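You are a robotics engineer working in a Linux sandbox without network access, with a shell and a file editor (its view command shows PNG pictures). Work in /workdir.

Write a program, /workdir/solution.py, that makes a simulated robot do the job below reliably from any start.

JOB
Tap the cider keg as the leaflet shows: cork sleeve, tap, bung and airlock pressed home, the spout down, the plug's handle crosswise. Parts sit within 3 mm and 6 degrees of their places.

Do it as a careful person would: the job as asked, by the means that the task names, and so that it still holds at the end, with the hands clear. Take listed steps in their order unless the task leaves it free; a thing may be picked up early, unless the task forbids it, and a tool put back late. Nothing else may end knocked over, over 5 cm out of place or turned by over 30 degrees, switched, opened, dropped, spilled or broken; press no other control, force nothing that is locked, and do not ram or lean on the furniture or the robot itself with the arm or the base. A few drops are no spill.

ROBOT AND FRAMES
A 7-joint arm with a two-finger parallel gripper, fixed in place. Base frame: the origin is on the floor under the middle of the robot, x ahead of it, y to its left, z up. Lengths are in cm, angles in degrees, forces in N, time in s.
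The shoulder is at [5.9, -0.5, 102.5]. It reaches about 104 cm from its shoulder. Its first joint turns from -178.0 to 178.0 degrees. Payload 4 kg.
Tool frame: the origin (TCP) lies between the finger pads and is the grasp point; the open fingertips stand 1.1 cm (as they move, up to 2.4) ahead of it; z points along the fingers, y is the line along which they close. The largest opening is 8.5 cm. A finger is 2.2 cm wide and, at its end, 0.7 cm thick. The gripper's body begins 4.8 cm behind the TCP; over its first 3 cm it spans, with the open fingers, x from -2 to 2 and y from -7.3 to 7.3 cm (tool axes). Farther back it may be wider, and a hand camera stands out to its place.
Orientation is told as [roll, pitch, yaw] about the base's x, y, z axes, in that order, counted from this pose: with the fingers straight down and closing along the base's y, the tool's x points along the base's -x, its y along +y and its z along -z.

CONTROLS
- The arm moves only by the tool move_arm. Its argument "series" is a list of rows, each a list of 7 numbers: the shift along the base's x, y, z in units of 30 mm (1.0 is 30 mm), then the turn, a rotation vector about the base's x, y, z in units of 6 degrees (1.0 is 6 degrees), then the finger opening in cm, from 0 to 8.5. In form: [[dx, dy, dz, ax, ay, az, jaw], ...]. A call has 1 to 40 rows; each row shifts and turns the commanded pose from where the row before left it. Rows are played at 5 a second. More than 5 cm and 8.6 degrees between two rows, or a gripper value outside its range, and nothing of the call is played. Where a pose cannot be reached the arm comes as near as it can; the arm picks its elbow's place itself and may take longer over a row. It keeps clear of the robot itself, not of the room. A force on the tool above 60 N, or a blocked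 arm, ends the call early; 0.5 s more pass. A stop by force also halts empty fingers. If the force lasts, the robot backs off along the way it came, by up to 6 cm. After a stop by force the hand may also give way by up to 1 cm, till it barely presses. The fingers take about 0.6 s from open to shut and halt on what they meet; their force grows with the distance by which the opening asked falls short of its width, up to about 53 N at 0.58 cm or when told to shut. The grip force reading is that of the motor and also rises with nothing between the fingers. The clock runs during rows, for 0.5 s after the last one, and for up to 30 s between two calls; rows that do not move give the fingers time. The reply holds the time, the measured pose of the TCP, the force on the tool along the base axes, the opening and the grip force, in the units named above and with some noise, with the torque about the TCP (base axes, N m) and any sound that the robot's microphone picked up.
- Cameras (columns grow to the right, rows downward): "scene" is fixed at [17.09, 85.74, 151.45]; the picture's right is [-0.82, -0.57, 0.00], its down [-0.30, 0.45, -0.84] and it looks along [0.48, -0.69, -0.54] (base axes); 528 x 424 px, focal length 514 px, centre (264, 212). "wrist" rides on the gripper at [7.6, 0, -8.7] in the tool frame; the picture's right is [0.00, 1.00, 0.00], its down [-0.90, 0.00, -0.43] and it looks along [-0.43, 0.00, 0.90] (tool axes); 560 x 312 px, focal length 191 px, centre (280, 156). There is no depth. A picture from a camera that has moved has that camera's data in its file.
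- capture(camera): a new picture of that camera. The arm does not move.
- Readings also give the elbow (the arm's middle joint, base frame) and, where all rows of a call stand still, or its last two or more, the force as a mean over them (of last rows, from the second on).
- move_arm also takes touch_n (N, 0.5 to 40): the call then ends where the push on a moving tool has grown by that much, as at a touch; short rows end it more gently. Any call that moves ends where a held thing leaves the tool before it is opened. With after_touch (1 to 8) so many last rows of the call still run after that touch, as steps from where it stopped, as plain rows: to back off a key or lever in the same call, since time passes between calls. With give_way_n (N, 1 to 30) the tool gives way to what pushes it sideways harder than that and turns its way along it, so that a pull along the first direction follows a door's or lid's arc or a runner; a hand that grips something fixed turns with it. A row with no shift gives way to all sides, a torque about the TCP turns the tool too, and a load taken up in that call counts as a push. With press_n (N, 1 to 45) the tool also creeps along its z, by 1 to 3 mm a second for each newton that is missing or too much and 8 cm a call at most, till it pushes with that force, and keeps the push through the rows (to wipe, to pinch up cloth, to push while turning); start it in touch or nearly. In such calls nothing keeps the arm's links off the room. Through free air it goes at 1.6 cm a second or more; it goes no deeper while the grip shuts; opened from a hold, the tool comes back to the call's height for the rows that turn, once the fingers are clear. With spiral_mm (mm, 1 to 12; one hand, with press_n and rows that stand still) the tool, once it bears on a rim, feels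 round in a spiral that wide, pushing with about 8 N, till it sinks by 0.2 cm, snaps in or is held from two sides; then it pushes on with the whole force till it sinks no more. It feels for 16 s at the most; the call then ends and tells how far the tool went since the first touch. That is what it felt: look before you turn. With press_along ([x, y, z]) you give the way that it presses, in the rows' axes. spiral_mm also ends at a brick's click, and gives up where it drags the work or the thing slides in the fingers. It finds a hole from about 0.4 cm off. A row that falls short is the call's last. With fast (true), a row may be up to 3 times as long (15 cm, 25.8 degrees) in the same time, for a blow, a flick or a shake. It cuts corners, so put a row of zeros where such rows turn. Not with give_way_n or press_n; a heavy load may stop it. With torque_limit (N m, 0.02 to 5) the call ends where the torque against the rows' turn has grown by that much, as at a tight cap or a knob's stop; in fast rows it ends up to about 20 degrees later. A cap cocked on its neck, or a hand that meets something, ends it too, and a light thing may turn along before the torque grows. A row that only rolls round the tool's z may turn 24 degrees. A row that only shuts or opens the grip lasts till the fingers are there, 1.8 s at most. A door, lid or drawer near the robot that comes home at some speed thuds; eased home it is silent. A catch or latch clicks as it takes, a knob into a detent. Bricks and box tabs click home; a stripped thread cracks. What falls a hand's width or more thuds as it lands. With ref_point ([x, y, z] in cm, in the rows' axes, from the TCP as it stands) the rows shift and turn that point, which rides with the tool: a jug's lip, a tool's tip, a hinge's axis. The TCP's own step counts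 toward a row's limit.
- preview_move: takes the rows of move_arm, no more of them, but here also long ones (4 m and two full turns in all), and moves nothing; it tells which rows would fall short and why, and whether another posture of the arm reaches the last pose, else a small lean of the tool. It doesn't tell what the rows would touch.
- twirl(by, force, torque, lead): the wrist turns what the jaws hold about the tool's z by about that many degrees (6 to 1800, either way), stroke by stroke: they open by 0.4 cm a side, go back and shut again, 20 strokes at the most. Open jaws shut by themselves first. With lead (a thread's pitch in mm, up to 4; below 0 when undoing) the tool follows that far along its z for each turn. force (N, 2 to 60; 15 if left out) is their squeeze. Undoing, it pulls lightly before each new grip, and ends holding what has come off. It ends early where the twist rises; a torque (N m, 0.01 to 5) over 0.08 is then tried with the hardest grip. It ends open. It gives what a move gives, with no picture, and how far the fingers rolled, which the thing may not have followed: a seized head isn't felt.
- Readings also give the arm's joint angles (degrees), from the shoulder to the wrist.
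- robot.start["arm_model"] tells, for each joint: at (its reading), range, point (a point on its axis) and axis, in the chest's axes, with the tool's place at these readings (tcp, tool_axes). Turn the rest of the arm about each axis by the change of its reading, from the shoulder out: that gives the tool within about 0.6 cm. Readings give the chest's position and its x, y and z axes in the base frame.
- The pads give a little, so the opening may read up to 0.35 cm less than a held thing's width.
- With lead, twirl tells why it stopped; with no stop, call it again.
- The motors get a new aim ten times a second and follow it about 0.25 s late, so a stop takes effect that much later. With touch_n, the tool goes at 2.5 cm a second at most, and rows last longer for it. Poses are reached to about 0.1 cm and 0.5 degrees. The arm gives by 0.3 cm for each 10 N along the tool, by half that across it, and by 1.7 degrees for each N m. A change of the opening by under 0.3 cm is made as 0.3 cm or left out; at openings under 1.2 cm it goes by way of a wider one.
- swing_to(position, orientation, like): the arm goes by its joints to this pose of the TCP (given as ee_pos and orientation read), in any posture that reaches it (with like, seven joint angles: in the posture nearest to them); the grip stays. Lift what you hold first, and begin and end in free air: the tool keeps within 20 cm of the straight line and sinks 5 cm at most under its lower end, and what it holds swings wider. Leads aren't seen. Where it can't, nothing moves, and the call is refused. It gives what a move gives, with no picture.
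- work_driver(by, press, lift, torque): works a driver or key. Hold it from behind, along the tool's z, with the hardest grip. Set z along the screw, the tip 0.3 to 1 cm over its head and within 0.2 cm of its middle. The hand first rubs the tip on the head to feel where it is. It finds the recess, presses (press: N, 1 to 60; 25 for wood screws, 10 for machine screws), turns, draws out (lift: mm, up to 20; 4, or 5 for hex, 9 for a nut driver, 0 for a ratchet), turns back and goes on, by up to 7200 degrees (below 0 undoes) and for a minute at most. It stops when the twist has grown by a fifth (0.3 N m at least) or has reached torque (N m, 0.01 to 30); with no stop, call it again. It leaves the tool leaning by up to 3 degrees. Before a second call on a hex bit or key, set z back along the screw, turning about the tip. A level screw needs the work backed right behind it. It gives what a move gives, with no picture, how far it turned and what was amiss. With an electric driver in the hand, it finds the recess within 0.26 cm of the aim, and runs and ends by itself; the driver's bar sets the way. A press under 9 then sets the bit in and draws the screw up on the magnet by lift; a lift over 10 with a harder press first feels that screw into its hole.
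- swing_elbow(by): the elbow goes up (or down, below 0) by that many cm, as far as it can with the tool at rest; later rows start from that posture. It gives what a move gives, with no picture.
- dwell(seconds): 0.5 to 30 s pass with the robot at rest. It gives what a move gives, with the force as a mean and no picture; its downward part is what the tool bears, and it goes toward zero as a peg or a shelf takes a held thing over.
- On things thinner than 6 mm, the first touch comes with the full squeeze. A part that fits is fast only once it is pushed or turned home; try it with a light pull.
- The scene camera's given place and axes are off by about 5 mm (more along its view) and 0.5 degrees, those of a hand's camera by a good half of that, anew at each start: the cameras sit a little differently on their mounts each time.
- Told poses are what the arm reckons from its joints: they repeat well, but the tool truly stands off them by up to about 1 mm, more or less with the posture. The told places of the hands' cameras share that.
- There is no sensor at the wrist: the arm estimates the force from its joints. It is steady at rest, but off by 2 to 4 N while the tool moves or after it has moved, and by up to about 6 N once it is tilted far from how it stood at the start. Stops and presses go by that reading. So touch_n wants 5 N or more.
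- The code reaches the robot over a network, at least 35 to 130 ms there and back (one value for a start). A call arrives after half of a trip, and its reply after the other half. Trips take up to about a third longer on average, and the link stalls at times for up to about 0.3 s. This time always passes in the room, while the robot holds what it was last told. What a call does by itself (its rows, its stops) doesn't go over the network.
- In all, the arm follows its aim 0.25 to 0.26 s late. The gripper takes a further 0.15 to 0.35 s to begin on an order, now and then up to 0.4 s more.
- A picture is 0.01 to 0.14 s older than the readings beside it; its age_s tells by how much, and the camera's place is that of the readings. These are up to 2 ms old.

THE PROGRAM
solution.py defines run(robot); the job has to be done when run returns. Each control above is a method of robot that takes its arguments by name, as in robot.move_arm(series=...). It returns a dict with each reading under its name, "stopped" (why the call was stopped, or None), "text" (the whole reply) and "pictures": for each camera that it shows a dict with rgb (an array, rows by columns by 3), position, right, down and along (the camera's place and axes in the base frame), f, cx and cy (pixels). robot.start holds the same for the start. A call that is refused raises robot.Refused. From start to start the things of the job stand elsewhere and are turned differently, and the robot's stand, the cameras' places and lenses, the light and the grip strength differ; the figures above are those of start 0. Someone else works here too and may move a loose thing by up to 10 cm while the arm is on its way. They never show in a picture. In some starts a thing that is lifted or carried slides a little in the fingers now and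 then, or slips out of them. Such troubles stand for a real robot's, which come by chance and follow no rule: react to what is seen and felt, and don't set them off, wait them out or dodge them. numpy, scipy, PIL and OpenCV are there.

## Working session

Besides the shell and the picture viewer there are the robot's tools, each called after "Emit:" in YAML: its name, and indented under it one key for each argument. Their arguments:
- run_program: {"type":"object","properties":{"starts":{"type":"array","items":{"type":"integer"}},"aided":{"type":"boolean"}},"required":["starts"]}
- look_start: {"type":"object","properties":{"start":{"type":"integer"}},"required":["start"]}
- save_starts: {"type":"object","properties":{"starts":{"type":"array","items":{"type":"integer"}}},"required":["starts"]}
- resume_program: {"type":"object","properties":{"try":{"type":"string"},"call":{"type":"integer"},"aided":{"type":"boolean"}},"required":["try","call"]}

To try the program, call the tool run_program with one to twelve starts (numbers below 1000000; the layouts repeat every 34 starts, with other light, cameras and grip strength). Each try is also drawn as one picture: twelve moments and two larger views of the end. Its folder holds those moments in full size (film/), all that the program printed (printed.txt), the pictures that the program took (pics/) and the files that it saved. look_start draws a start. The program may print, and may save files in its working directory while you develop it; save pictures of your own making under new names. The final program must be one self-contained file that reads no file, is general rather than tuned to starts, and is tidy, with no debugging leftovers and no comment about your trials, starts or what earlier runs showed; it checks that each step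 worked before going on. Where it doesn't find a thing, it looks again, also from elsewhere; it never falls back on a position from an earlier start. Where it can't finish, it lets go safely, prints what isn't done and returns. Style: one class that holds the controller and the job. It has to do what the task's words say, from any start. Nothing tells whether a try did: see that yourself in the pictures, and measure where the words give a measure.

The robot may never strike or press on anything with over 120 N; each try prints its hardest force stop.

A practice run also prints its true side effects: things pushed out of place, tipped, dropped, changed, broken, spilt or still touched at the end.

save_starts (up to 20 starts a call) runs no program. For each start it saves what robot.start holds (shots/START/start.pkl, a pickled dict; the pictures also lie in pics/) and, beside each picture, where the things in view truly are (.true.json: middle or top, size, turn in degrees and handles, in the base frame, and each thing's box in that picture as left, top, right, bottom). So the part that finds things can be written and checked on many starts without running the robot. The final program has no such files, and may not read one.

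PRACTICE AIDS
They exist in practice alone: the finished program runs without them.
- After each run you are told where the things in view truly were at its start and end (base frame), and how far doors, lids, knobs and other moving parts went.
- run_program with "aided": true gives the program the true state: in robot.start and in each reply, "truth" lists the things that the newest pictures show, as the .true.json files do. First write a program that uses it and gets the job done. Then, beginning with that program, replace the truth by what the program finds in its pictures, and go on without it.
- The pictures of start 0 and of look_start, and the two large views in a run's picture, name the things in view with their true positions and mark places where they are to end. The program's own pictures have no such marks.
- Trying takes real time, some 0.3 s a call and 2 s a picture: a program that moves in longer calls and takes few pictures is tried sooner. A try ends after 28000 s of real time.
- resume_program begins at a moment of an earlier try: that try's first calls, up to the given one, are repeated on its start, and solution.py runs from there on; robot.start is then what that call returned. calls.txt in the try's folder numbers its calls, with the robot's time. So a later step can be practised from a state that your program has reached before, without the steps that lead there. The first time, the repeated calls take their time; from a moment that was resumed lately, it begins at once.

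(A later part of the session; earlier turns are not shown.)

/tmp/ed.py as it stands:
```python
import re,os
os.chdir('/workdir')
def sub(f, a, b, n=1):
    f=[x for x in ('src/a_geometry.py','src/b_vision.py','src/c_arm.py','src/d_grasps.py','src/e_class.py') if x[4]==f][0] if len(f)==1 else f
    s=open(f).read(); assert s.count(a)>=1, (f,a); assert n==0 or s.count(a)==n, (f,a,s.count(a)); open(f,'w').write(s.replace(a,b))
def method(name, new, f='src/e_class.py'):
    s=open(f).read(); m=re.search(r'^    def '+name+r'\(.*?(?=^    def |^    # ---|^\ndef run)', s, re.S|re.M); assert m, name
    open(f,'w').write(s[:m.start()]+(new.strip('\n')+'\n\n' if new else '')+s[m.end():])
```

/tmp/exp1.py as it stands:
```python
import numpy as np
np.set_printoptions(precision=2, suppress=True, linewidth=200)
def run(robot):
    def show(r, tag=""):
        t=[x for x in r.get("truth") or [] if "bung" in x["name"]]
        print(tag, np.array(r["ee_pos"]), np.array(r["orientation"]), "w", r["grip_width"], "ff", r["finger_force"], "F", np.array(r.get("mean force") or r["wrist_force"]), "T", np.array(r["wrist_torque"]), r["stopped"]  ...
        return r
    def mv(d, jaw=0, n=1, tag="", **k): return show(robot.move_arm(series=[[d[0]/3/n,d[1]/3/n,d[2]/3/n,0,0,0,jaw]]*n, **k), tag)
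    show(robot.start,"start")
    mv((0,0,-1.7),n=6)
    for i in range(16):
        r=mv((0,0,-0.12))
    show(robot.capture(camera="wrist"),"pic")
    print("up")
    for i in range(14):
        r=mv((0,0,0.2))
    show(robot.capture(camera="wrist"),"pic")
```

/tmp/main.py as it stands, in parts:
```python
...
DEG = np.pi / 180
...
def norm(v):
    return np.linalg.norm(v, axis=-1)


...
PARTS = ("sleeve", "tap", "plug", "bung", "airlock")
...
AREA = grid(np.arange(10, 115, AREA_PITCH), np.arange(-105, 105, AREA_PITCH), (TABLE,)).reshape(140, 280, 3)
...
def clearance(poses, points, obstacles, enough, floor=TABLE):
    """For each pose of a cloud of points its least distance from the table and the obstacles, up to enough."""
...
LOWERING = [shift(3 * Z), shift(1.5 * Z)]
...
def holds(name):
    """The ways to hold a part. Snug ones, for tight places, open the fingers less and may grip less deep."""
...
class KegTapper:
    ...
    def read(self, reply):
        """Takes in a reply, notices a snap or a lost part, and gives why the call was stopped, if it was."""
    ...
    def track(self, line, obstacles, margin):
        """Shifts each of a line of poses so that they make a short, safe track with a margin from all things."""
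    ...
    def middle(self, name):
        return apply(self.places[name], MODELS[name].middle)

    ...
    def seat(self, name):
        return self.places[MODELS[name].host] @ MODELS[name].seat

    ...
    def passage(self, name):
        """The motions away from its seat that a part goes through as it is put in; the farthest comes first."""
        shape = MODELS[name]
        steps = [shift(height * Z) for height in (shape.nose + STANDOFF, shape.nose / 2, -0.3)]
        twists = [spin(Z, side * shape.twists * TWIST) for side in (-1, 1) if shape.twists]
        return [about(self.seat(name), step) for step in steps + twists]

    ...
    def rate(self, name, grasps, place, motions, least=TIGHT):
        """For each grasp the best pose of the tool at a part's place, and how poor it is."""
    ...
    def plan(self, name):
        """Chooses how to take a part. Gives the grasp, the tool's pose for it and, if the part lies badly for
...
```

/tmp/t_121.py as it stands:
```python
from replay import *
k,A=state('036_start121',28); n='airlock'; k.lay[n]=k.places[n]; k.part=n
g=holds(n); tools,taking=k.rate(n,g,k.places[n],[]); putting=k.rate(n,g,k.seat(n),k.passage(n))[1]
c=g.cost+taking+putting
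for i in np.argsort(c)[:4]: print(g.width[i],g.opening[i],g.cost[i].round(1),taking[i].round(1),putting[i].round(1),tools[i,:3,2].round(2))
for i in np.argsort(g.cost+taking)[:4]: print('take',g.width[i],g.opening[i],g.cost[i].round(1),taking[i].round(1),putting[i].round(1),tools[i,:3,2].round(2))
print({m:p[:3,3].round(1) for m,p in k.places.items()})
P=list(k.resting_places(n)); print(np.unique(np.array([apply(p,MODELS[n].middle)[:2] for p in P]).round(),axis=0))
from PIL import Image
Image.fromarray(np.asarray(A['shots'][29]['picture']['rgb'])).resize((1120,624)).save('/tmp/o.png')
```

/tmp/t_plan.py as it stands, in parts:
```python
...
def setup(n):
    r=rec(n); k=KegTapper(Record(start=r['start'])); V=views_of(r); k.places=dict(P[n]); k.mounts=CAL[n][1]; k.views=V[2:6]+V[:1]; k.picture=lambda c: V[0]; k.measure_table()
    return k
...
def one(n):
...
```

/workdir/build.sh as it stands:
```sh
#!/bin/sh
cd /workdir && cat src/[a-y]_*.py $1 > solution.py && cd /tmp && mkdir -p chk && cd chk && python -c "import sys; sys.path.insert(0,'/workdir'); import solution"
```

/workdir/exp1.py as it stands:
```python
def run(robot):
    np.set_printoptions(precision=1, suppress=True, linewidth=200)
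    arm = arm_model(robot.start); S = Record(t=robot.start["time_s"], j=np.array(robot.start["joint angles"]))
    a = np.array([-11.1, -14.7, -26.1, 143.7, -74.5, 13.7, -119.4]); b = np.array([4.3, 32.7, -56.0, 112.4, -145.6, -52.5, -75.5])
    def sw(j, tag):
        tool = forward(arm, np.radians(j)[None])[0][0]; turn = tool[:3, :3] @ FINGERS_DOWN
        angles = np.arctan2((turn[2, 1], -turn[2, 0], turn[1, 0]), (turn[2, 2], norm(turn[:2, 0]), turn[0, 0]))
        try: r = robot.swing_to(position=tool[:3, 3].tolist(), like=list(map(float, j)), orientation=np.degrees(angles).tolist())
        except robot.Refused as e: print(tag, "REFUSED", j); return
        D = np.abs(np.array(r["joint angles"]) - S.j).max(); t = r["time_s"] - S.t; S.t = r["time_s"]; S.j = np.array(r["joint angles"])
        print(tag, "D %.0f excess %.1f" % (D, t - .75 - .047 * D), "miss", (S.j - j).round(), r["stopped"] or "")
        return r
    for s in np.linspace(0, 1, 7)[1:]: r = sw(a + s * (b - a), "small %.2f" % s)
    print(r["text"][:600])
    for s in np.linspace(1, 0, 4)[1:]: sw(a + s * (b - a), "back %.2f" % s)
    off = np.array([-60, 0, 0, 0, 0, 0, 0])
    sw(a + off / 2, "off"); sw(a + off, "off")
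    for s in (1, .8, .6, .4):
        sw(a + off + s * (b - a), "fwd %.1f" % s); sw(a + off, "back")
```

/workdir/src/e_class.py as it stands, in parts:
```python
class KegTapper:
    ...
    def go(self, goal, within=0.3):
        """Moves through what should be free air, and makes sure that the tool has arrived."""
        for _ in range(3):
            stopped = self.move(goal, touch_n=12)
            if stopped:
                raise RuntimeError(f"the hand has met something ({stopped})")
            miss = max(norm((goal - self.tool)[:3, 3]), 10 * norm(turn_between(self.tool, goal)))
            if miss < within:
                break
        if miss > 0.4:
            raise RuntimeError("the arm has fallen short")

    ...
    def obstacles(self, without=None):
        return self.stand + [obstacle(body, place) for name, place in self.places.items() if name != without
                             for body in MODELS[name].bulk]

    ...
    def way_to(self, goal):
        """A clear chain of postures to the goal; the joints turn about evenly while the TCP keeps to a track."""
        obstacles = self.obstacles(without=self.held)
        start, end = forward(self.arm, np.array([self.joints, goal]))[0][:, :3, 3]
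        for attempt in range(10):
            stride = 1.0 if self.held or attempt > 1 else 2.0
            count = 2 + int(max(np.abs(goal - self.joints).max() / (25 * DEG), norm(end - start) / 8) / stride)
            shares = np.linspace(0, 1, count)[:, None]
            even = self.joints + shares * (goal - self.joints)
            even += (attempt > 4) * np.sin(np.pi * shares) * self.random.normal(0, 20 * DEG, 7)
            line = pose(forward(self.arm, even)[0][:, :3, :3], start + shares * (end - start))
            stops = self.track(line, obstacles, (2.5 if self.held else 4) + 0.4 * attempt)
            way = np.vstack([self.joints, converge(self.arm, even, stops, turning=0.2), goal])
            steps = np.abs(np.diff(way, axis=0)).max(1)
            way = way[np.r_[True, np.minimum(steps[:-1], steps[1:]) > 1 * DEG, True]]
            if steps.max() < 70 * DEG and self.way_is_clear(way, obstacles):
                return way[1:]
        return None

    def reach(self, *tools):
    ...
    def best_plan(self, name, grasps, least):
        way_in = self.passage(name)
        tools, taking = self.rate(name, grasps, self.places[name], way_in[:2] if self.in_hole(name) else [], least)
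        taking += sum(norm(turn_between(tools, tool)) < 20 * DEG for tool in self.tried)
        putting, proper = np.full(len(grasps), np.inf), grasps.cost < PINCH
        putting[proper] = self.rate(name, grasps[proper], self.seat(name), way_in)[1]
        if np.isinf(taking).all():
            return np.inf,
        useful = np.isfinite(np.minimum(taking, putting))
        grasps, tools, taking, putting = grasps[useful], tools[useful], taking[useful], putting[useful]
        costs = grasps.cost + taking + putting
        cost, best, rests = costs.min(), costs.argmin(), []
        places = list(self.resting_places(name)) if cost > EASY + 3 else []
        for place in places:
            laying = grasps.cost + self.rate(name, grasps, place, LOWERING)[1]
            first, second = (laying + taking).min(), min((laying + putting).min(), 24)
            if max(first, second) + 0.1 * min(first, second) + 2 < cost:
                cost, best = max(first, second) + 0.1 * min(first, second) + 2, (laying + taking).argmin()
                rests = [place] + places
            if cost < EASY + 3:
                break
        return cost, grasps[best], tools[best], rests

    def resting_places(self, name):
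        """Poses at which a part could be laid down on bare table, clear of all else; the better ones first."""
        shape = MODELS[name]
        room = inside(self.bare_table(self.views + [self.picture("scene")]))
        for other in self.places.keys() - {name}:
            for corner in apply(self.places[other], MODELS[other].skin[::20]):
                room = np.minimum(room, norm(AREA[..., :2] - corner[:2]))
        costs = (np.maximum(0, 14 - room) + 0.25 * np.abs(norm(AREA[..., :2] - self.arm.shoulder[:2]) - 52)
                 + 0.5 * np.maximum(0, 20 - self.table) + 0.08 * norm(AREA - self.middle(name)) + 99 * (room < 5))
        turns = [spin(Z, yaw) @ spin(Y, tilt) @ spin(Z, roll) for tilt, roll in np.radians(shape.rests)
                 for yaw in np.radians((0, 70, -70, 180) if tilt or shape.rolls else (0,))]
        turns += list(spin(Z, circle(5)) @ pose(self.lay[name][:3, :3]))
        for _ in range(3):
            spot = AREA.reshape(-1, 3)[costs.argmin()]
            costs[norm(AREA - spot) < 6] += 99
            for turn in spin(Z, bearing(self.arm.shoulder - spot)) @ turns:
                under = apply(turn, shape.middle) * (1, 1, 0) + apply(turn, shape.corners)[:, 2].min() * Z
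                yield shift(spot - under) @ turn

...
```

Emit:
resume_program:
  try: "037_start110"
  call: 71
  aided: true

```text
start 110: the program ran to its end; ended at 186 s after 19 calls; force stops 0; side effects: none; picture: runs/038_start110/film.png
truly, at the start (base frame, cm): tap plug middle [26.8, 36.4, 76.5], turned 94.0 degrees; cork sleeve middle [36.5, 38.2, 76.4], turned -88.0 degrees; wooden tap middle [37.6, 28.2, 78.1], turned -88.0 degrees; wooden bung middle [35.6, 43.9, 75.7], turned 140.0 degrees; white airlock middle [53.1, 32.1, 75.6], turned 30.0 degrees; fittings board middle [39.0, 32.3, 75.7], turned -88.0 degrees
truly, at the end (base frame, cm): tap plug middle [26.8, 36.4, 76.5], turned 94.0 degrees; cork sleeve middle [38.9, 8.0, 84.0], turned -90.0 degrees; wooden tap middle [37.6, 28.2, 78.1], turned -88.0 degrees; wooden bung middle [35.6, 43.9, 75.7], turned 140.0 degrees; white airlock middle [53.1, 32.1, 75.6], turned 30.0 degrees
small 0.17 D 12 excess -0.0 miss [ 3.  0.  2. -0. -0. -1. -0.] 
small 0.33 D 10 excess 0.2 miss [ 3. -0.  3.  0.  2.  0. -2.] 
small 0.50 D 14 excess -0.1 miss [ 4. -1.  4.  0.  0.  1. -0.] 
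small 0.67 D 13 excess 0.2 miss [ 1. -0.  1. -0. -1.  1.  1.] 
small 0.83 D 12 excess 0.1 miss [ 1. -0.  1. -0. -1.  0.  1.] 
small 1.00 D 12 excess 0.0 miss [ 0. -0.  1.  0. -0.  0.  1.] 
time_s: 170.9
ee_pos: [33.47, 26.02, 88.66]
orientation: [0.5, -0.5, 2.5]
wrist_force: [1.3, -0.2, 0.3]
wrist_torque: [0.05, 0.37, 0.1]
grip_width: 8.53
finger_force: 0.0
joint angles: [4.7, 32.4, -55.4, 112.4, -146.1, -52.3, -74.9]
elbow: [28.09, 0.99, 138.3]
chest position: [0.01, 0.01, 102.49]
chest axes: [[1.0, 0.0, 0.0], [0.0, 1.0, 0.0], [0.0, 0.0, 1.0]]
back 0.67 D 23 excess 0.2 miss [ 2. -1.  3. -0. -2.  1.  2.] 
back 0.33 D 23 excess 0.1 miss [ 3. -0.  3. -0. -2.  0.  2.] 
back 0.00 D 26 excess 0.0 miss [-2. -0. -1. -0.  1.  1. -1.] 
off REFUSED [ -41.1  -14.7  -26.1  143.7  -74.5   13.7 -119.4]
off REFUSED [ -71.1  -14.7  -26.1  143.7  -74.5   13.7 -119.4]
fwd 1.0 D 73 excess 0.5 miss [ 1. -1.  2.  0. -1.  1.  2.] 
back REFUSED [ -71.1  -14.7  -26.1  143.7  -74.5   13.7 -119.4]
fwd 0.8 D 14 excess 0.1 miss [ 1. -1.  2. -0. -2.  1.  2.] 
back REFUSED [ -71.1  -14.7  -26.1  143.7  -74.5   13.7 -119.4]
fwd 0.6 D 14 excess 0.2 miss [ 3. -1.  4. -0. -2.  1.  2.] 
back REFUSED [ -71.1  -14.7  -26.1  143.7  -74.5   13.7 -119.4]
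fwd 0.4 D 15 excess 0.0 miss [ 4. -0.  5.  0. -1.  1.  2.] 
back REFUSED [ -71.1  -14.7  -26.1  143.7  -74.5   13.7 -119.4]
```

```bash
cd /workdir; python - <<'EOF'
s=open('exp1.py').read()
s=s[:s.index('    for s in np.linspace(0, 1, 7)')]+'''    for s in (.4, .6, .8, .9, 1):
        sw(a + s * (b - a), "fwd %.1f" % s)
        for u in np.linspace(s, 0, 4)[1:]: sw(a + u * (b - a), "   back")
'''
open('exp1.py','w').write(s)
EOF
cat src/[a-d]_*.py exp1.py > solution.py
```

```text
(no output)
```

Emit:
resume_program:
  try: "037_start110"
  call: 71
  aided: true

```text
start 110: the program ran to its end; ended at 208 s after 20 calls; force stops 0; side effects: none; picture: runs/039_start110/film.png
truly, at the start (base frame, cm): tap plug middle [26.8, 36.4, 76.5], turned 94.0 degrees; cork sleeve middle [36.5, 38.2, 76.4], turned -88.0 degrees; wooden tap middle [37.6, 28.2, 78.1], turned -88.0 degrees; wooden bung middle [35.6, 43.9, 75.7], turned 140.0 degrees; white airlock middle [53.1, 32.1, 75.6], turned 30.0 degrees; fittings board middle [39.0, 32.3, 75.7], turned -88.0 degrees
truly, at the end (base frame, cm): tap plug middle [26.8, 36.4, 76.5], turned 94.0 degrees; cork sleeve middle [38.9, 8.0, 84.0], turned -90.0 degrees; wooden tap middle [37.6, 28.2, 78.1], turned -88.0 degrees; wooden bung middle [35.6, 43.9, 75.7], turned 140.0 degrees; white airlock middle [53.1, 32.1, 75.6], turned 30.0 degrees; fittings board middle [39.0, 32.3, 75.7], turned -88.0 degrees
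fwd 0.4 D 28 excess 0.0 miss [ 2. -0.  2.  0.  0.  0. -0.] 
   back D 8 excess 0.1 miss [ 2. -0.  2. -0. -4. -0.  4.] 
   back D 8 excess 0.2 miss [ 2.  0.  2.  0. -6. -1.  6.] 
   back D 17 excess -0.3 miss [-0. -0. -0. -0.  1.  0. -1.] 
fwd 0.6 D 43 excess 0.0 miss [-0.  0. -1.  0.  1. -0. -1.] 
   back D 15 excess 0.1 miss [-1.  0. -1.  0.  1. -0. -1.] 
   back D 14 excess 0.1 miss [-2. -0. -2. -0. -4.  0.  5.] 
   back D 18 excess -0.2 miss [-0. -0. -0.  0. -0.  0.  0.] 
fwd 0.8 D 57 excess 0.3 miss [ 1. -0.  1. -0. -1.  0.  0.] 
   back D 19 excess 0.0 miss [ 2. -0.  2.  0. -0.  1.  0.] 
   back D 17 excess 0.1 miss [ 1. -0.  1. -0. -5.  0.  5.] 
   back D 24 excess -0.2 miss [ 0.  0. -0.  0.  0. -0. -1.] 
fwd 0.9 D 66 excess 0.2 miss [ 1. -1.  1. -0. -1.  0.  1.] 
   back D 21 excess 0.1 miss [ 2. -1.  3. -0. -2.  1.  2.] 
   back D 24 excess 0.0 miss [ 2. -0.  2. -0.  0. -0. -0.] 
   back D 20 excess 0.1 miss [ 0.  0. -0.  0. -1. -0.  0.] 
fwd 1.0 D 71 excess 0.8 miss [ 1. -0.  1. -0. -1.  0.  1.] 
   back D 23 excess 0.2 miss [ 1. -0.  1. -0. -1. -0.  1.] 
   back D 22 excess 0.1 miss [ 1. -0.  1. -0. -3.  0.  3.] 
   back D 28 excess -0.1 miss [-1. -0. -1. -0.  1.  0. -2.]
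```

```bash
cd /tmp; cat t_plan.py; cat > e5.py <<'EOF'
from ed import *
sub('e','''                return way[1:]
        return None
''','''                return np.vstack([np.linspace(a, b, 2 + int(np.abs(b - a).max() / (42 * DEG)))[1:]
                                  for a, b in zip(way, way[1:])])
        return None
''')
sub('e','''        """A clear chain of postures to the goal; the joints turn about evenly while the TCP keeps to a track."""''','''        """A clear chain of postures to the goal; the joints turn about evenly while the TCP keeps to a track.
        The steps are short, as the robot would choose a way of its own for a long one."""''')
sub('e','''            if max(first, second) + 0.1 * min(first, second) + 2 < cost:
                cost, best = max(first, second) + 0.1 * min(first, second) + 2, (laying + taking).argmin()
                rests = [place] + places
''','''            total = max(first, second) + 0.1 * min(first, second) + 1 + self.carrying(name, place[:3, 3])
            if total < cost:
                cost, best, rests = total, (laying + taking).argmin(), [place] + places
''')
sub('e','''    def resting_places(self, name):''','''    def carrying(self, name, spots):
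        """What it costs to carry a part to each spot; most if the keg is in the way."""
        way = np.linspace(self.middle(name)[:2], spots[..., :2], 9) if spots.ndim == 1 else np.linspace(
            np.broadcast_to(self.middle(name), spots.shape), spots, 9)[..., :2]
        passing = norm(way - self.middle("keg")[:2])
        return 0.05 * norm(way[-1] - way[0]) + 3 * (passing.min(0) < np.minimum(passing[0] - 1, 16))

    def resting_places(self, name):'''.replace('''np.linspace(self.middle(name)[:2], spots[..., :2], 9) if spots.ndim == 1 else np.linspace(
            np.broadcast_to(self.middle(name), spots.shape), spots, 9)[..., :2]''','np.linspace(np.broadcast_to(self.middle(name), spots.shape), spots, 9)[..., :2]'))
sub('e','''        costs = (np.maximum(0, 14 - room) + 0.25 * np.abs(norm(AREA[..., :2] - self.arm.shoulder[:2]) - 52)
                 + 0.5 * np.maximum(0, 20 - self.table) + 0.08 * norm(AREA - self.middle(name)) + 99 * (room < 5))
''','''        costs = (0.15 * np.abs(norm(AREA[..., :2] - self.arm.shoulder[:2]) - 52) + 0.4 * np.maximum(0, 20 - self.table)
                 + 2 * self.carrying(name, AREA) + 99 * (room < 5))
''')
sub('e','''        for _ in range(3):
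            spot = AREA.reshape(-1, 3)[costs.argmin()]
''','''        for wanted in (8, 12, 24):
            spot = AREA.reshape(-1, 3)[(costs + 2 * np.maximum(0, wanted - room) * (room < 16)).argmin()]
''')
EOF
python e5.py; cd /workdir; ./build.sh dbg.py; cd /tmp;  export OMP_NUM_THREADS=1; python t_121.py | tail -4; cat t_real.py
```

```text
from lib import *
from multiprocessing import Pool
CAL=pickle.load(open('/tmp/cal.pkl','rb')); P=pickle.load(open('/tmp/parts.pkl','rb'))
def setup(n):
    r=rec(n); k=KegTapper(Record(start=r['start'])); V=views_of(r); k.places=dict(P[n]); k.mounts=CAL[n][1]; k.views=V[2:6]+V[:1]; k.picture=lambda c: V[0]; k.measure_table()
    return k
def total(k,name,g,tool,goal,motions):
    G=grasp_table([g.tool],g.width,g.opening,[g.cost])
    return g.cost+k.rate(name,G,k.places[name],[])[1][0]+k.rate(name,G,goal,motions)[1][0]
def one(n):
    if P[n] is None: return f"{n} no data"
    k=setup(n); out=[]; t0=time.time()
    for name in PARTS:
        if name not in k.places: out.append(name+" MISSING"); k.places[name]=k.seat(name); k.seated.append(name); continue
        o=name[:3]
        for _ in range(4):
            try: g,tool,rests=k.plan(name)
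            except RuntimeError as e: o+=' NONE!!! '+str(e)[:22]; break
            c=total(k,name,g,tool,*((rests[0],LOWERING) if rests else (k.seat(name),k.passage(name))))
            o+=f" {c:.1f} w{g.width:.1f}{'s' if g.opening-g.width<.8 else ''} l{np.degrees(np.arccos(np.clip(-tool[2,2],-1,1))):.0f}"
            if not rests: break
            k.places[name]=rests[0]; o+=' =>%.0f'%np.degrees(np.arccos(np.clip(rests[0][2,2],-1,1)))
        out.append(o)
        k.places[name]=k.seat(name); k.seated.append(name)
    return f"{n%34:2d} {time.time()-t0:.0f}s "+' | '.join(out)
if __name__=='__main__':
    with Pool(2) as p:
        for o in p.imap(one,[int(a)+34 for a in sys.argv[1:]] or range(34,68)): print(o,flush=True)
{'keg': array([49.4, 12.9, 74. ]), 'board': array([48.4, 41.6, 74. ]), 'leaflet': array([69.8, 47.2, 74. ]), 'tap': array([37. , 12.9, 84. ]), 'sleeve': array([39. , 12.9, 84. ]), 'bung': array([49.4, 12.9, 95.8]), 'airlock': array([58.5, 37.7, 75.5]), 'plug': array([33. , 12.9, 85.4])}
[[ 44.  63.]
 [ 48. -31.]
 [ 68.  18.]]
from lib import *
from replay import state
import re
for run,name,at in eval(sys.argv[1]):
    A=pickle.load(open(f'/workdir/runs/{run}/all.pkl','rb')); j=[i for i,s in enumerate(A['shots']) if s['call']>=at and name in s['places'] and not s['held']][0]
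    k,A=state(run,j); k.lay[name]=k.places[name]; t0=time.time(); print(run,name,j,apply(inverse(k.places['keg']),k.middle(name)),k.places[name][:3,2]@k.places['keg'][:3,:3],end=' ')
    bp=k.best_plan
    def spy(*a): r=bp(*a); print('%.1f'%r[0],end=' '); return r
    k.best_plan=spy
    try: g,t,r=k.plan(name); print('w%.1f c%.1f'%(g.width,g.cost),t[:3,2],len(r),r and r[0][:3,2],'%.0fs'%(time.time()-t0))
    except RuntimeError as e: print(e)
```

```bash
cd /tmp; export OMP_NUM_THREADS=1; python - <<'EOF'
from ed import *
sub('e','''        for wanted in (8, 12, 24):
            spot = AREA.reshape(-1, 3)[(costs + 2 * np.maximum(0, wanted - room) * (room < 16)).argmin()]
''','''        for wanted in (8, 11, 15):
            spot = AREA.reshape(-1, 3)[(costs + 0.3 * wanted * np.maximum(0, wanted - room)).argmin()]
''')
s=open('/tmp/t_plan.py').read()
s=s.replace("            try: g,tool","            k.lay[name]=k.places[name]\n            try: g,tool").replace("k.places[name]=rests[0]; o+=' =>%.0f'%np.degrees(np.arccos(np.clip(rests[0][2,2],-1,1)))","d=norm(rests[0][:3,3]-k.places[name][:3,3]); cc=k.carrying(name,rests[0][:3,3]); k.places[name]=rests[0]; o+=' =>%.0f d%.0f%s'%(np.degrees(np.arccos(np.clip(rests[0][2,2],-1,1))),d,'K'*bool(cc>.05*d+2))").replace("        out.append(o)\n","        if '=>' in o or 'NONE' in o or c>11: out.append(o)\n")
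open('/tmp/t_plan.py','w').write(s)
EOF
cd /workdir; ./build.sh dbg.py; cd /tmp; timeout 570 python t_plan.py | awk 'NF>2'
```

```text
 1 79s plu 11.2 w4.0s l26 =>100 d16 5.4 w4.0 l5 =>100 d10 5.4 w4.0 l5 =>100 d10 5.4 w4.0 l5 =>100 d11
 7 43s plu 3.3 w1.1 l27 =>63 d14 10.6 w1.1s l26 =>0 d1 1.6 w4.0 l0
16 44s plu 5.1 w1.1 l61 =>1 d3 2.1 w4.0 l30
17 23s airlock MISSING
18 39s plu 4.7 w1.1 l45 =>0 d44 1.7 w4.0 l15
53 no data
23 40s bun 1.6 w4.0 l14 =>90 d36 8.8 w4.0 l30
24 38s plu 2.7 w4.0 l60 =>0 d20 1.8 w4.0 l15
28 45s bun 4.0 w4.0 l35 =>90 d32 7.8 w4.0 l30
29 38s air 11.7 w3.3s l17
```

```bash
cd /tmp; export OMP_NUM_THREADS=1; python - <<'EOF'
from ed import *
sub('e','''            first, second = (laying + taking).min(), min((laying + putting).min(), 24)
''','''            room = clearance(place[None], np.zeros((1, 3)), self.obstacles(without=name), 15, floor=0).item()
            first, second = (laying + taking).min(), min((laying + putting).min(), 35 - room)
''')
sub('e','''        costs = (0.15 * np.abs(norm(AREA[..., :2] - self.arm.shoulder[:2]) - 52) + 0.4 * np.maximum(0, 20 - self.table)''','''        costs = (0.25 * np.abs(norm(AREA[..., :2] - self.arm.shoulder[:2]) - 52) + 0.4 * np.maximum(0, 20 - self.table)''')
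EOF
cd /workdir; ./build.sh dbg.py; cd /tmp; timeout 570 python t_plan.py 1 7 16 18 23 24 28 10| awk 'NF>2'; python t_121.py | tail -3; grep -n "def best_plan" -A26 /workdir/src/e_class.py
```

```text
 1 73s plu 11.8 w4.0s l26 =>100 d41 9.0 w4.0 l20 =>100 d29 6.9 w4.0 l10 =>100 d29 13.2 w4.0s l32 =>0 d29
 7 55s plu 3.3 w1.1 l27 =>63 d14 10.6 w1.1s l26 =>0 d1 1.6 w4.0 l0
16 39s plu 5.1 w1.1 l61 =>1 d3 2.1 w4.0 l30
18 34s plu 4.7 w1.1 l45 =>0 d44 1.7 w4.0 l15
23 36s bun 1.7 w4.0 l14 =>90 d49 7.6 w4.0 l60
24 36s plu 2.7 w4.0 l60 =>0 d20 1.8 w4.0 l15
28 44s bun 3.6 w4.0 l35 =>90 d19 9.2 w4.0 l30
[[ 44.  62.]
 [ 48. -30.]
 [ 68.  18.]]
475:    def best_plan(self, name, grasps, least):
476-        way_in = self.passage(name)
477-        tools, taking = self.rate(name, grasps, self.places[name], way_in[:2] if self.in_hole(name) else [], least)
478-        taking += sum(norm(turn_between(tools, tool)) < 20 * DEG for tool in self.tried)
479-        putting, proper = np.full(len(grasps), np.inf), grasps.cost < PINCH
480-        putting[proper] = self.rate(name, grasps[proper], self.seat(name), way_in)[1]
481-        if np.isinf(taking).all():
482-            return np.inf,
483-        useful = np.isfinite(np.minimum(taking, putting))
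484-        grasps, tools, taking, putting = grasps[useful], tools[useful], taking[useful], putting[useful]
485-        costs = grasps.cost + taking + putting
486-        cost, best, rests = costs.min(), costs.argmin(), []
487-        places = list(self.resting_places(name)) if cost > EASY + 3 else []
488-        for place in places:
489-            laying = grasps.cost + self.rate(name, grasps, place, LOWERING)[1]
490-            room = clearance(place[None], np.zeros((1, 3)), self.obstacles(without=name), 15, floor=0).item()
491-            first, second = (laying + taking).min(), min((laying + putting).min(), 35 - room)
492-            total = max(first, second) + 0.1 * min(first, second) + 1 + self.carrying(name, place[:3, 3])
493-            if total < cost:
494-                cost, best, rests = total, (laying + taking).argmin(), [place] + places
495-            if cost < EASY + 3:
496-                break
497-        return cost, grasps[best], tools[best], rests
498-
499-    def carrying(self, name, spots):
500-        """What it costs to carry a part to each spot; most if the keg is in the way."""
501-        way = np.linspace(np.broadcast_to(self.middle(name), spots.shape), spots, 9)[..., :2]
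```

```bash
cd /tmp; export OMP_NUM_THREADS=1; cat > t_l1.py <<'EOF'
from t_plan import *
k=setup(35)
for n in PARTS[:2]: k.places[n]=k.seat(n); k.seated.append(n)
name='plug'; print({m:p[:2,3].round() for m,p in k.places.items()})
for step in range(3):
    k.lay[name]=k.places[name]; grasps=holds(name); way_in=k.passage(name)
    tools,taking=k.rate(name,grasps,k.places[name],[]); putting=k.rate(name,grasps,k.seat(name),way_in)[1]
    u=np.isfinite(np.minimum(taking,putting)); print('at',k.middle(name).round(),k.places[name][:3,2].round(1),'takes',np.isfinite(taking).sum(),'direct',(grasps.cost+taking+putting).min().round(1))
    grasps,taking,putting=grasps[u],taking[u],putting[u]; R=[]
    for p in k.resting_places(name):
        l=grasps.cost+k.rate(name,grasps,p,LOWERING)[1]; R.append(((l+taking).min(),(l+putting).min(),k.carrying(name,p[:3,3]),p))
    for r in sorted(R,key=lambda r:max(r[0],min(r[1],25)))[:5]: print('   %.1f %.1f %.1f'%r[:3],r[3][:2,3].round(),r[3][:3,2].round(1))
    g,t,rests=k.plan(name)
    if not rests: break
    k.places[name]=rests[0]
EOF
python t_l1.py
```

```text
{'keg': array([50., 13.]), 'board': array([37., 39.]), 'leaflet': array([68., 54.]), 'tap': array([37., 13.]), 'sleeve': array([39., 13.]), 'bung': array([51., 45.]), 'airlock': array([34., 52.]), 'plug': array([42., 24.])}
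at [42. 24. 75.] [ 0.1 -1.  -0.1] takes 4 direct inf
   11.4 inf 0.8 [56. 31.] [-0.8 -0.5 -0.2]
   11.2 inf 0.8 [56. 31.] [ 0.2 -1.  -0.2]
   11.6 inf 0.8 [56. 31.] [-0.8  0.6 -0.2]
   12.9 inf 0.8 [56. 31.] [-0.  -1.  -0.1]
   12.8 inf 0.8 [56. 31.] [ 0.9 -0.3 -0.1]
at [50. 64. 75.] [ 0.6  0.8 -0.2] takes 84 direct inf
   9.6 inf 1.7 [56. 31.] [-0.8 -0.5 -0.2]
   9.4 inf 1.7 [56. 31.] [ 0.2 -1.  -0.2]
   9.0 inf 1.7 [56. 31.] [-0.8  0.6 -0.2]
   9.1 inf 1.7 [56. 31.] [ 0.8  0.5 -0.2]
   9.4 inf 1.7 [56. 31.] [-0.  -1.  -0.2]
at [60. 36. 75.] [ 0.6  0.8 -0.2] takes 188 direct inf
   6.2 inf 0.5 [62. 27.] [-0.9 -0.4 -0.2]
   6.1 inf 0.5 [62. 27.] [ 0.1 -1.  -0.2]
   5.6 inf 0.5 [62. 27.] [-0.7  0.7 -0.2]
   5.7 inf 0.5 [62. 27.] [ 0.9  0.4 -0.2]
   10.1 inf 0.5 [62. 27.] [0.9 0.4 0. ]
```

```bash
cd /workdir; wc -l src/*.py; diff src_v5/e_class.py src/e_class.py | head -300
```

```text
  279 src/a_geometry.py
  263 src/b_vision.py
  122 src/c_arm.py
  111 src/d_grasps.py
  865 src/e_class.py
 1640 total
70c70
<         reaches the limit or the tool has gone that far."""
---
>         reaches the limit or the tool has gone that far or astray."""
73,74c73,75
<             force = self.rest - self.force
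<             if len(self.snapped) > snapped or force @ axis > limit or (self.tool[:3, 3] - start) @ axis > distance:
---
>             force, moved = self.rest - self.force, self.tool[:3, 3] - start
>             if (len(self.snapped) > snapped or force @ axis > limit or moved @ axis > distance
>                     or norm(np.cross(moved, axis)) > ASTRAY):
128c129
<         """Shifts each of a line of poses so that they make a short and safe track, which keeps a margin from all things."""
---
>         """Shifts each of a line of poses so that they make a short, safe track with a margin from all things."""
142c143,144
<         """A clear chain of postures to the goal; the joints turn about evenly while the TCP keeps to a track."""
---
>         """A clear chain of postures to the goal; the joints turn about evenly while the TCP keeps to a track.
>         The steps are short, as the robot would choose a way of its own for a long one."""
157c159,160
<                 return way[1:]
---
>                 return np.vstack([np.linspace(a, b, 2 + int(np.abs(b - a).max() / (42 * DEG)))[1:]
>                                   for a, b in zip(way, way[1:])])
179c182
<         """Goes to a posture, or to its pose in a straight line if the robot refuses that; gives whether it got there."""
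---
>         """Goes to a posture, or straight to its pose if the robot refuses that; gives whether it got there."""
197c200
<         tools = pose((spin(turn, shares) @ self.tool)[:, :3, :3], np.linspace(self.tool[:3, 3], goal[:3, 3], 9))
---
>         tools = pose((spin(turn, shares) @ self.tool)[:, :3, :3], np.linspace(self.tool, goal, 9)[:, :3, 3])
239c242
<         """Fits a thing to the pictures' edges from this pose on; gives the pose and how well it shows there (0 to 1)."""
---
>         """Fits a thing to the pictures' edges from this pose on; gives the pose and how well it shows (0 to 1)."""
256c259,260
<                 guesses.append((scores[k].max(), shift(peak + offsets[scores[k].argmax()]) @ turns[k] @ shift(-shape.middle)))
---
>                 middle = peak + offsets[scores[k].argmax()]
>                 guesses.append((scores[k].max(), shift(middle) @ turns[k] @ shift(-shape.middle)))
258c262,263
<         fits = [self.refine(name, place, views, freedom((3, 3, 0), (0, 0, 15)), (10, 7, 5, 3, 2)) for _, place in guesses[:8]]
---
>         flat = freedom((3, 3, 0), (0, 0, 15))
>         fits = [self.refine(name, place, views, flat, (10, 7, 5, 3, 2)) for _, place in guesses[:8]]
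276c281,282
<                     guesses.append((scores[k].max(), shift(middles[scores[k].argmax()]) @ turns[k] @ shift(-shape.middle)))
---
>                     middle = middles[scores[k].argmax()]
>                     guesses.append((scores[k].max(), shift(middle) @ turns[k] @ shift(-shape.middle)))
363c369,370
<         spots = [self.lost.get(name, self.middle("board")), *apply(self.places["keg"], [(-16, 0, 0), (0, 12, 0), (0, -12, 0), (16, 0, 0)]),
---
>         spots = [self.lost.get(name, self.middle("board")),
>                  *apply(self.places["keg"], [(-16, 0, 0), (0, 12, 0), (0, -12, 0), (16, 0, 0)]),
409a417,419
>     def offset(self, name):
>         return apply(inverse(self.seat(name)), self.places[name][:3, 3])
> 
412c422
<         return apply(inverse(self.seat(name)), self.places[name][:3, 3])[2]
---
>         return self.offset(name)[2]
417,418c427
<         offset = apply(inverse(self.seat(name)), self.places[name][:3, 3])
<         return norm(offset[:2]) < 0.8 and -1.5 < offset[2] < MODELS[name].nose - 0.2
---
>         return norm(self.offset(name)[:2]) < ASTRAY and -1.5 < self.height(name) < MODELS[name].nose - 0.2
481,484c490,494
<             first, second = (laying + taking).min(), min((laying + putting).min(), 24)
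<             if max(first, second) + 0.1 * min(first, second) + 2 < cost:
<                 cost, best = max(first, second) + 0.1 * min(first, second) + 2, (laying + taking).argmin()
<                 rests = [place] + places
---
>             room = clearance(place[None], np.zeros((1, 3)), self.obstacles(without=name), 15, floor=0).item()
>             first, second = (laying + taking).min(), min((laying + putting).min(), 35 - room)
>             total = max(first, second) + 0.1 * min(first, second) + 1 + self.carrying(name, place[:3, 3])
>             if total < cost:
>                 cost, best, rests = total, (laying + taking).argmin(), [place] + places
488a499,504
>     def carrying(self, name, spots):
>         """What it costs to carry a part to each spot; most if the keg is in the way."""
>         way = np.linspace(np.broadcast_to(self.middle(name), spots.shape), spots, 9)[..., :2]
>         passing = norm(way - self.middle("keg")[:2])
>         return 0.05 * norm(way[-1] - way[0]) + 3 * (passing.min(0) < np.minimum(passing[0] - 1, 16))
> 
496,497c512,513
<         costs = (np.maximum(0, 14 - room) + 0.25 * np.abs(norm(AREA[..., :2] - self.arm.shoulder[:2]) - 52)
<                  + 0.5 * np.maximum(0, 20 - self.table) + 0.08 * norm(AREA - self.middle(name)) + 99 * (room < 5))
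---
>         costs = (0.25 * np.abs(norm(AREA[..., :2] - self.arm.shoulder[:2]) - 52) + 0.4 * np.maximum(0, 20 - self.table)
>                  + 2 * self.carrying(name, AREA) + 99 * (room < 5))
501,502c517,518
<         for _ in range(3):
<             spot = AREA.reshape(-1, 3)[costs.argmin()]
---
>         for wanted in (8, 11, 15):
>             spot = AREA.reshape(-1, 3)[(costs + 0.3 * wanted * np.maximum(0, wanted - room)).argmin()]
512c528
<         thought, lift = self.places[name], shift(-HOVER * Z)
---
>         thought, back = self.places[name], shift(-HOVER * Z)
514c530
<         self.swing(planned @ lift, planned)
---
>         self.swing(planned @ back, planned)
518c534,536
<             if sureness < SURE or norm(apply(place, MODELS[name].middle) - self.middle(name)) > 0.6:
---
>             if sureness > SURE and norm(apply(place, MODELS[name].middle) - self.middle(name)) < 0.6:
>                 self.places[name] = place
>             elif grasp.cost < PINCH:
520d537
<             self.places[name] = place
528c545
<             self.go(tool @ lift)
---
>             self.go(tool @ back)
534c551
<             self.go(tool @ lift)
---
>             self.lift()
537a555,561
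>     def lift(self):
>         """Lifts the held part back the way that the hand came, or more steeply if it would drag over something."""
>         ways = HOVER * unit(np.linspace(-self.tool[:3, 2], Z, 4))
>         tools = shift(np.linspace(ways / 4, ways, 4)) @ self.tool
>         gaps = clearance(tools.reshape(-1, 4, 4), self.moving_points(), self.obstacles(without=self.held), 0.3)
>         self.go(tools[-1, gaps.reshape(4, -1).min(0).argmax()])
> 
551,555c575,584
<         grasps = grasp_table([inverse(self.in_hand)], self.grasp.width, self.grasp.opening, [0])
<         (tool,), (cost,) = self.rate(self.held, grasps, place, motions, GRAZING)
<         if np.isinf(cost) or not self.reach(*(motion @ tool for motion in motions), tool @ shift(-HOVER * Z)):
<             return None
<         return inverse(place) @ tool @ self.in_hand
---
>         tools = place @ own_turns(self.held) @ inverse(self.in_hand)
>         costs = self.rate_poses(self.held, tools, (self.grasp.width, self.grasp.opening), motions, GRAZING)
>         for _ in range(3):
>             tool = tools[costs.argmin()]
>             if np.isinf(costs).all():
>                 break
>             if self.reach(*(motion @ tool for motion in motions), tool @ shift(-HOVER * Z)):
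>                 return inverse(place) @ tool @ self.in_hand
>             costs[norm(turn_between(tools, tool)) < 25 * DEG] = np.inf
>         return None
615,616c644,646
<             if tip[2] < (0.1 if "sank" in str(stopped) else -0.42):
<                 self.in_hand = inverse(self.tool) @ shift(-seat[:3, :3] @ (*tip[:2], max(0, tip[2] + 0.3))) @ self.places[name]
---
>             if tip[2] < (0.1 if "sank" in str(stopped) else -0.42) and norm(tip[:2]) < 0.95:
>                 error = seat[:3, :3] @ (*tip[:2], max(0, tip[2] + 0.3))
>                 self.in_hand = inverse(self.tool) @ shift(-error) @ self.places[name]
632a663,664
>         if name not in self.snapped and norm(self.offset(name)[:2]) > ASTRAY:
>             raise RuntimeError(f"the {name} has missed its hole")
715,717c747,765
<         seat, place = self.seat(name), self.places[name]
<         home = name in self.snapped or not MODELS[name].snaps and self.height(name) < 0.2
<         return home and norm((place - seat)[:3, 3]) < 0.3 and norm(turn_between(seat, place)) < 6 * DEG
---
>         shape, seat = MODELS[name], self.seat(name)
>         home = name in self.snapped or not shape.snaps and self.height(name) < 0.2
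>         near = norm(self.middle(name) - apply(seat, shape.middle)) < 0.3
>         return home and near and norm(turn_between(seat, self.places[name])) < 6 * DEG
> 
>     def straighten(self, name):
>         """Sets a part that leans in its hole upright, by shutting the pads on it where it ought to stand."""
>         seat, grasps, turns = self.seat(name), holds(name), own_turns(name)
>         grasps = grasps[grasps.opening == grasps.opening[0]]
>         tools = (seat @ turns[:, None] @ grasps.tool).reshape(-1, 4, 4)
>         across = np.abs(tools[:, :3, 1] @ unit(self.places[name][:3, 2] - seat[:3, 2]))
>         costs = np.tile(grasps.cost, len(turns)) + 30 * (1 - across) - apply(inverse(seat), tools[:, :3, 3])[:, 2]
>         costs += self.rate_poses(name, tools, (grasps.width[0], grasps.opening[0]), [], TIGHT)
>         if np.isfinite(costs).any():
>             tool, self.grasp = tools[costs.argmin()], grasps[0]
>             self.swing(tool @ shift(-HOVER * Z), tool)
>             self.go(tool, within=0.15)
>             self.grip(0)
>             self.let_go()
720,722c768,777
<         """Presses a part that is in its hole till it has snapped and is seen to sit right; gives whether it does."""
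<         for left in (2, 1, 0):
<             if self.inspect(name) and self.sits_right(name):
---
>         """Presses or straightens a part that is in its hole till it is seen to sit right; gives whether it does."""
>         straightenings = presses = 2
>         while True:
>             seen = self.inspect(name)
>             if not self.in_hole(name) or self.lean(name) > 25 * DEG:
>                 return False
>             if seen and straightenings and name in self.snapped and self.lean(name) * MODELS[name].back > 0.17:
>                 straightenings -= 1
>                 self.straighten(name)
>             elif seen and self.sits_right(name):
725c780,783
<             if not left or not self.in_hole(name) or self.lean(name) > 25 * DEG:
---
>             elif presses:
>                 presses -= 1
>                 self.press(name)
>             else:
727d784
<             self.press(name)
751,753c808,810
<         """Does a step. After a failure it starts afresh, unless only the part has got lost, and tries again."""
<         trouble = None
<         for tries in range(8):
---
>         """Does a step, and tries it again after a failure: afresh, unless only the part has slipped away."""
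>         failures, trouble = 0, None
>         while failures < 7:
755c812
<                 if trouble and (self.part in self.places or tries > 1):
---
>                 if trouble and (self.part in self.places or failures > 1):
759a817
>                 failures += 0.4 if "slipped" in str(error) else 1
```

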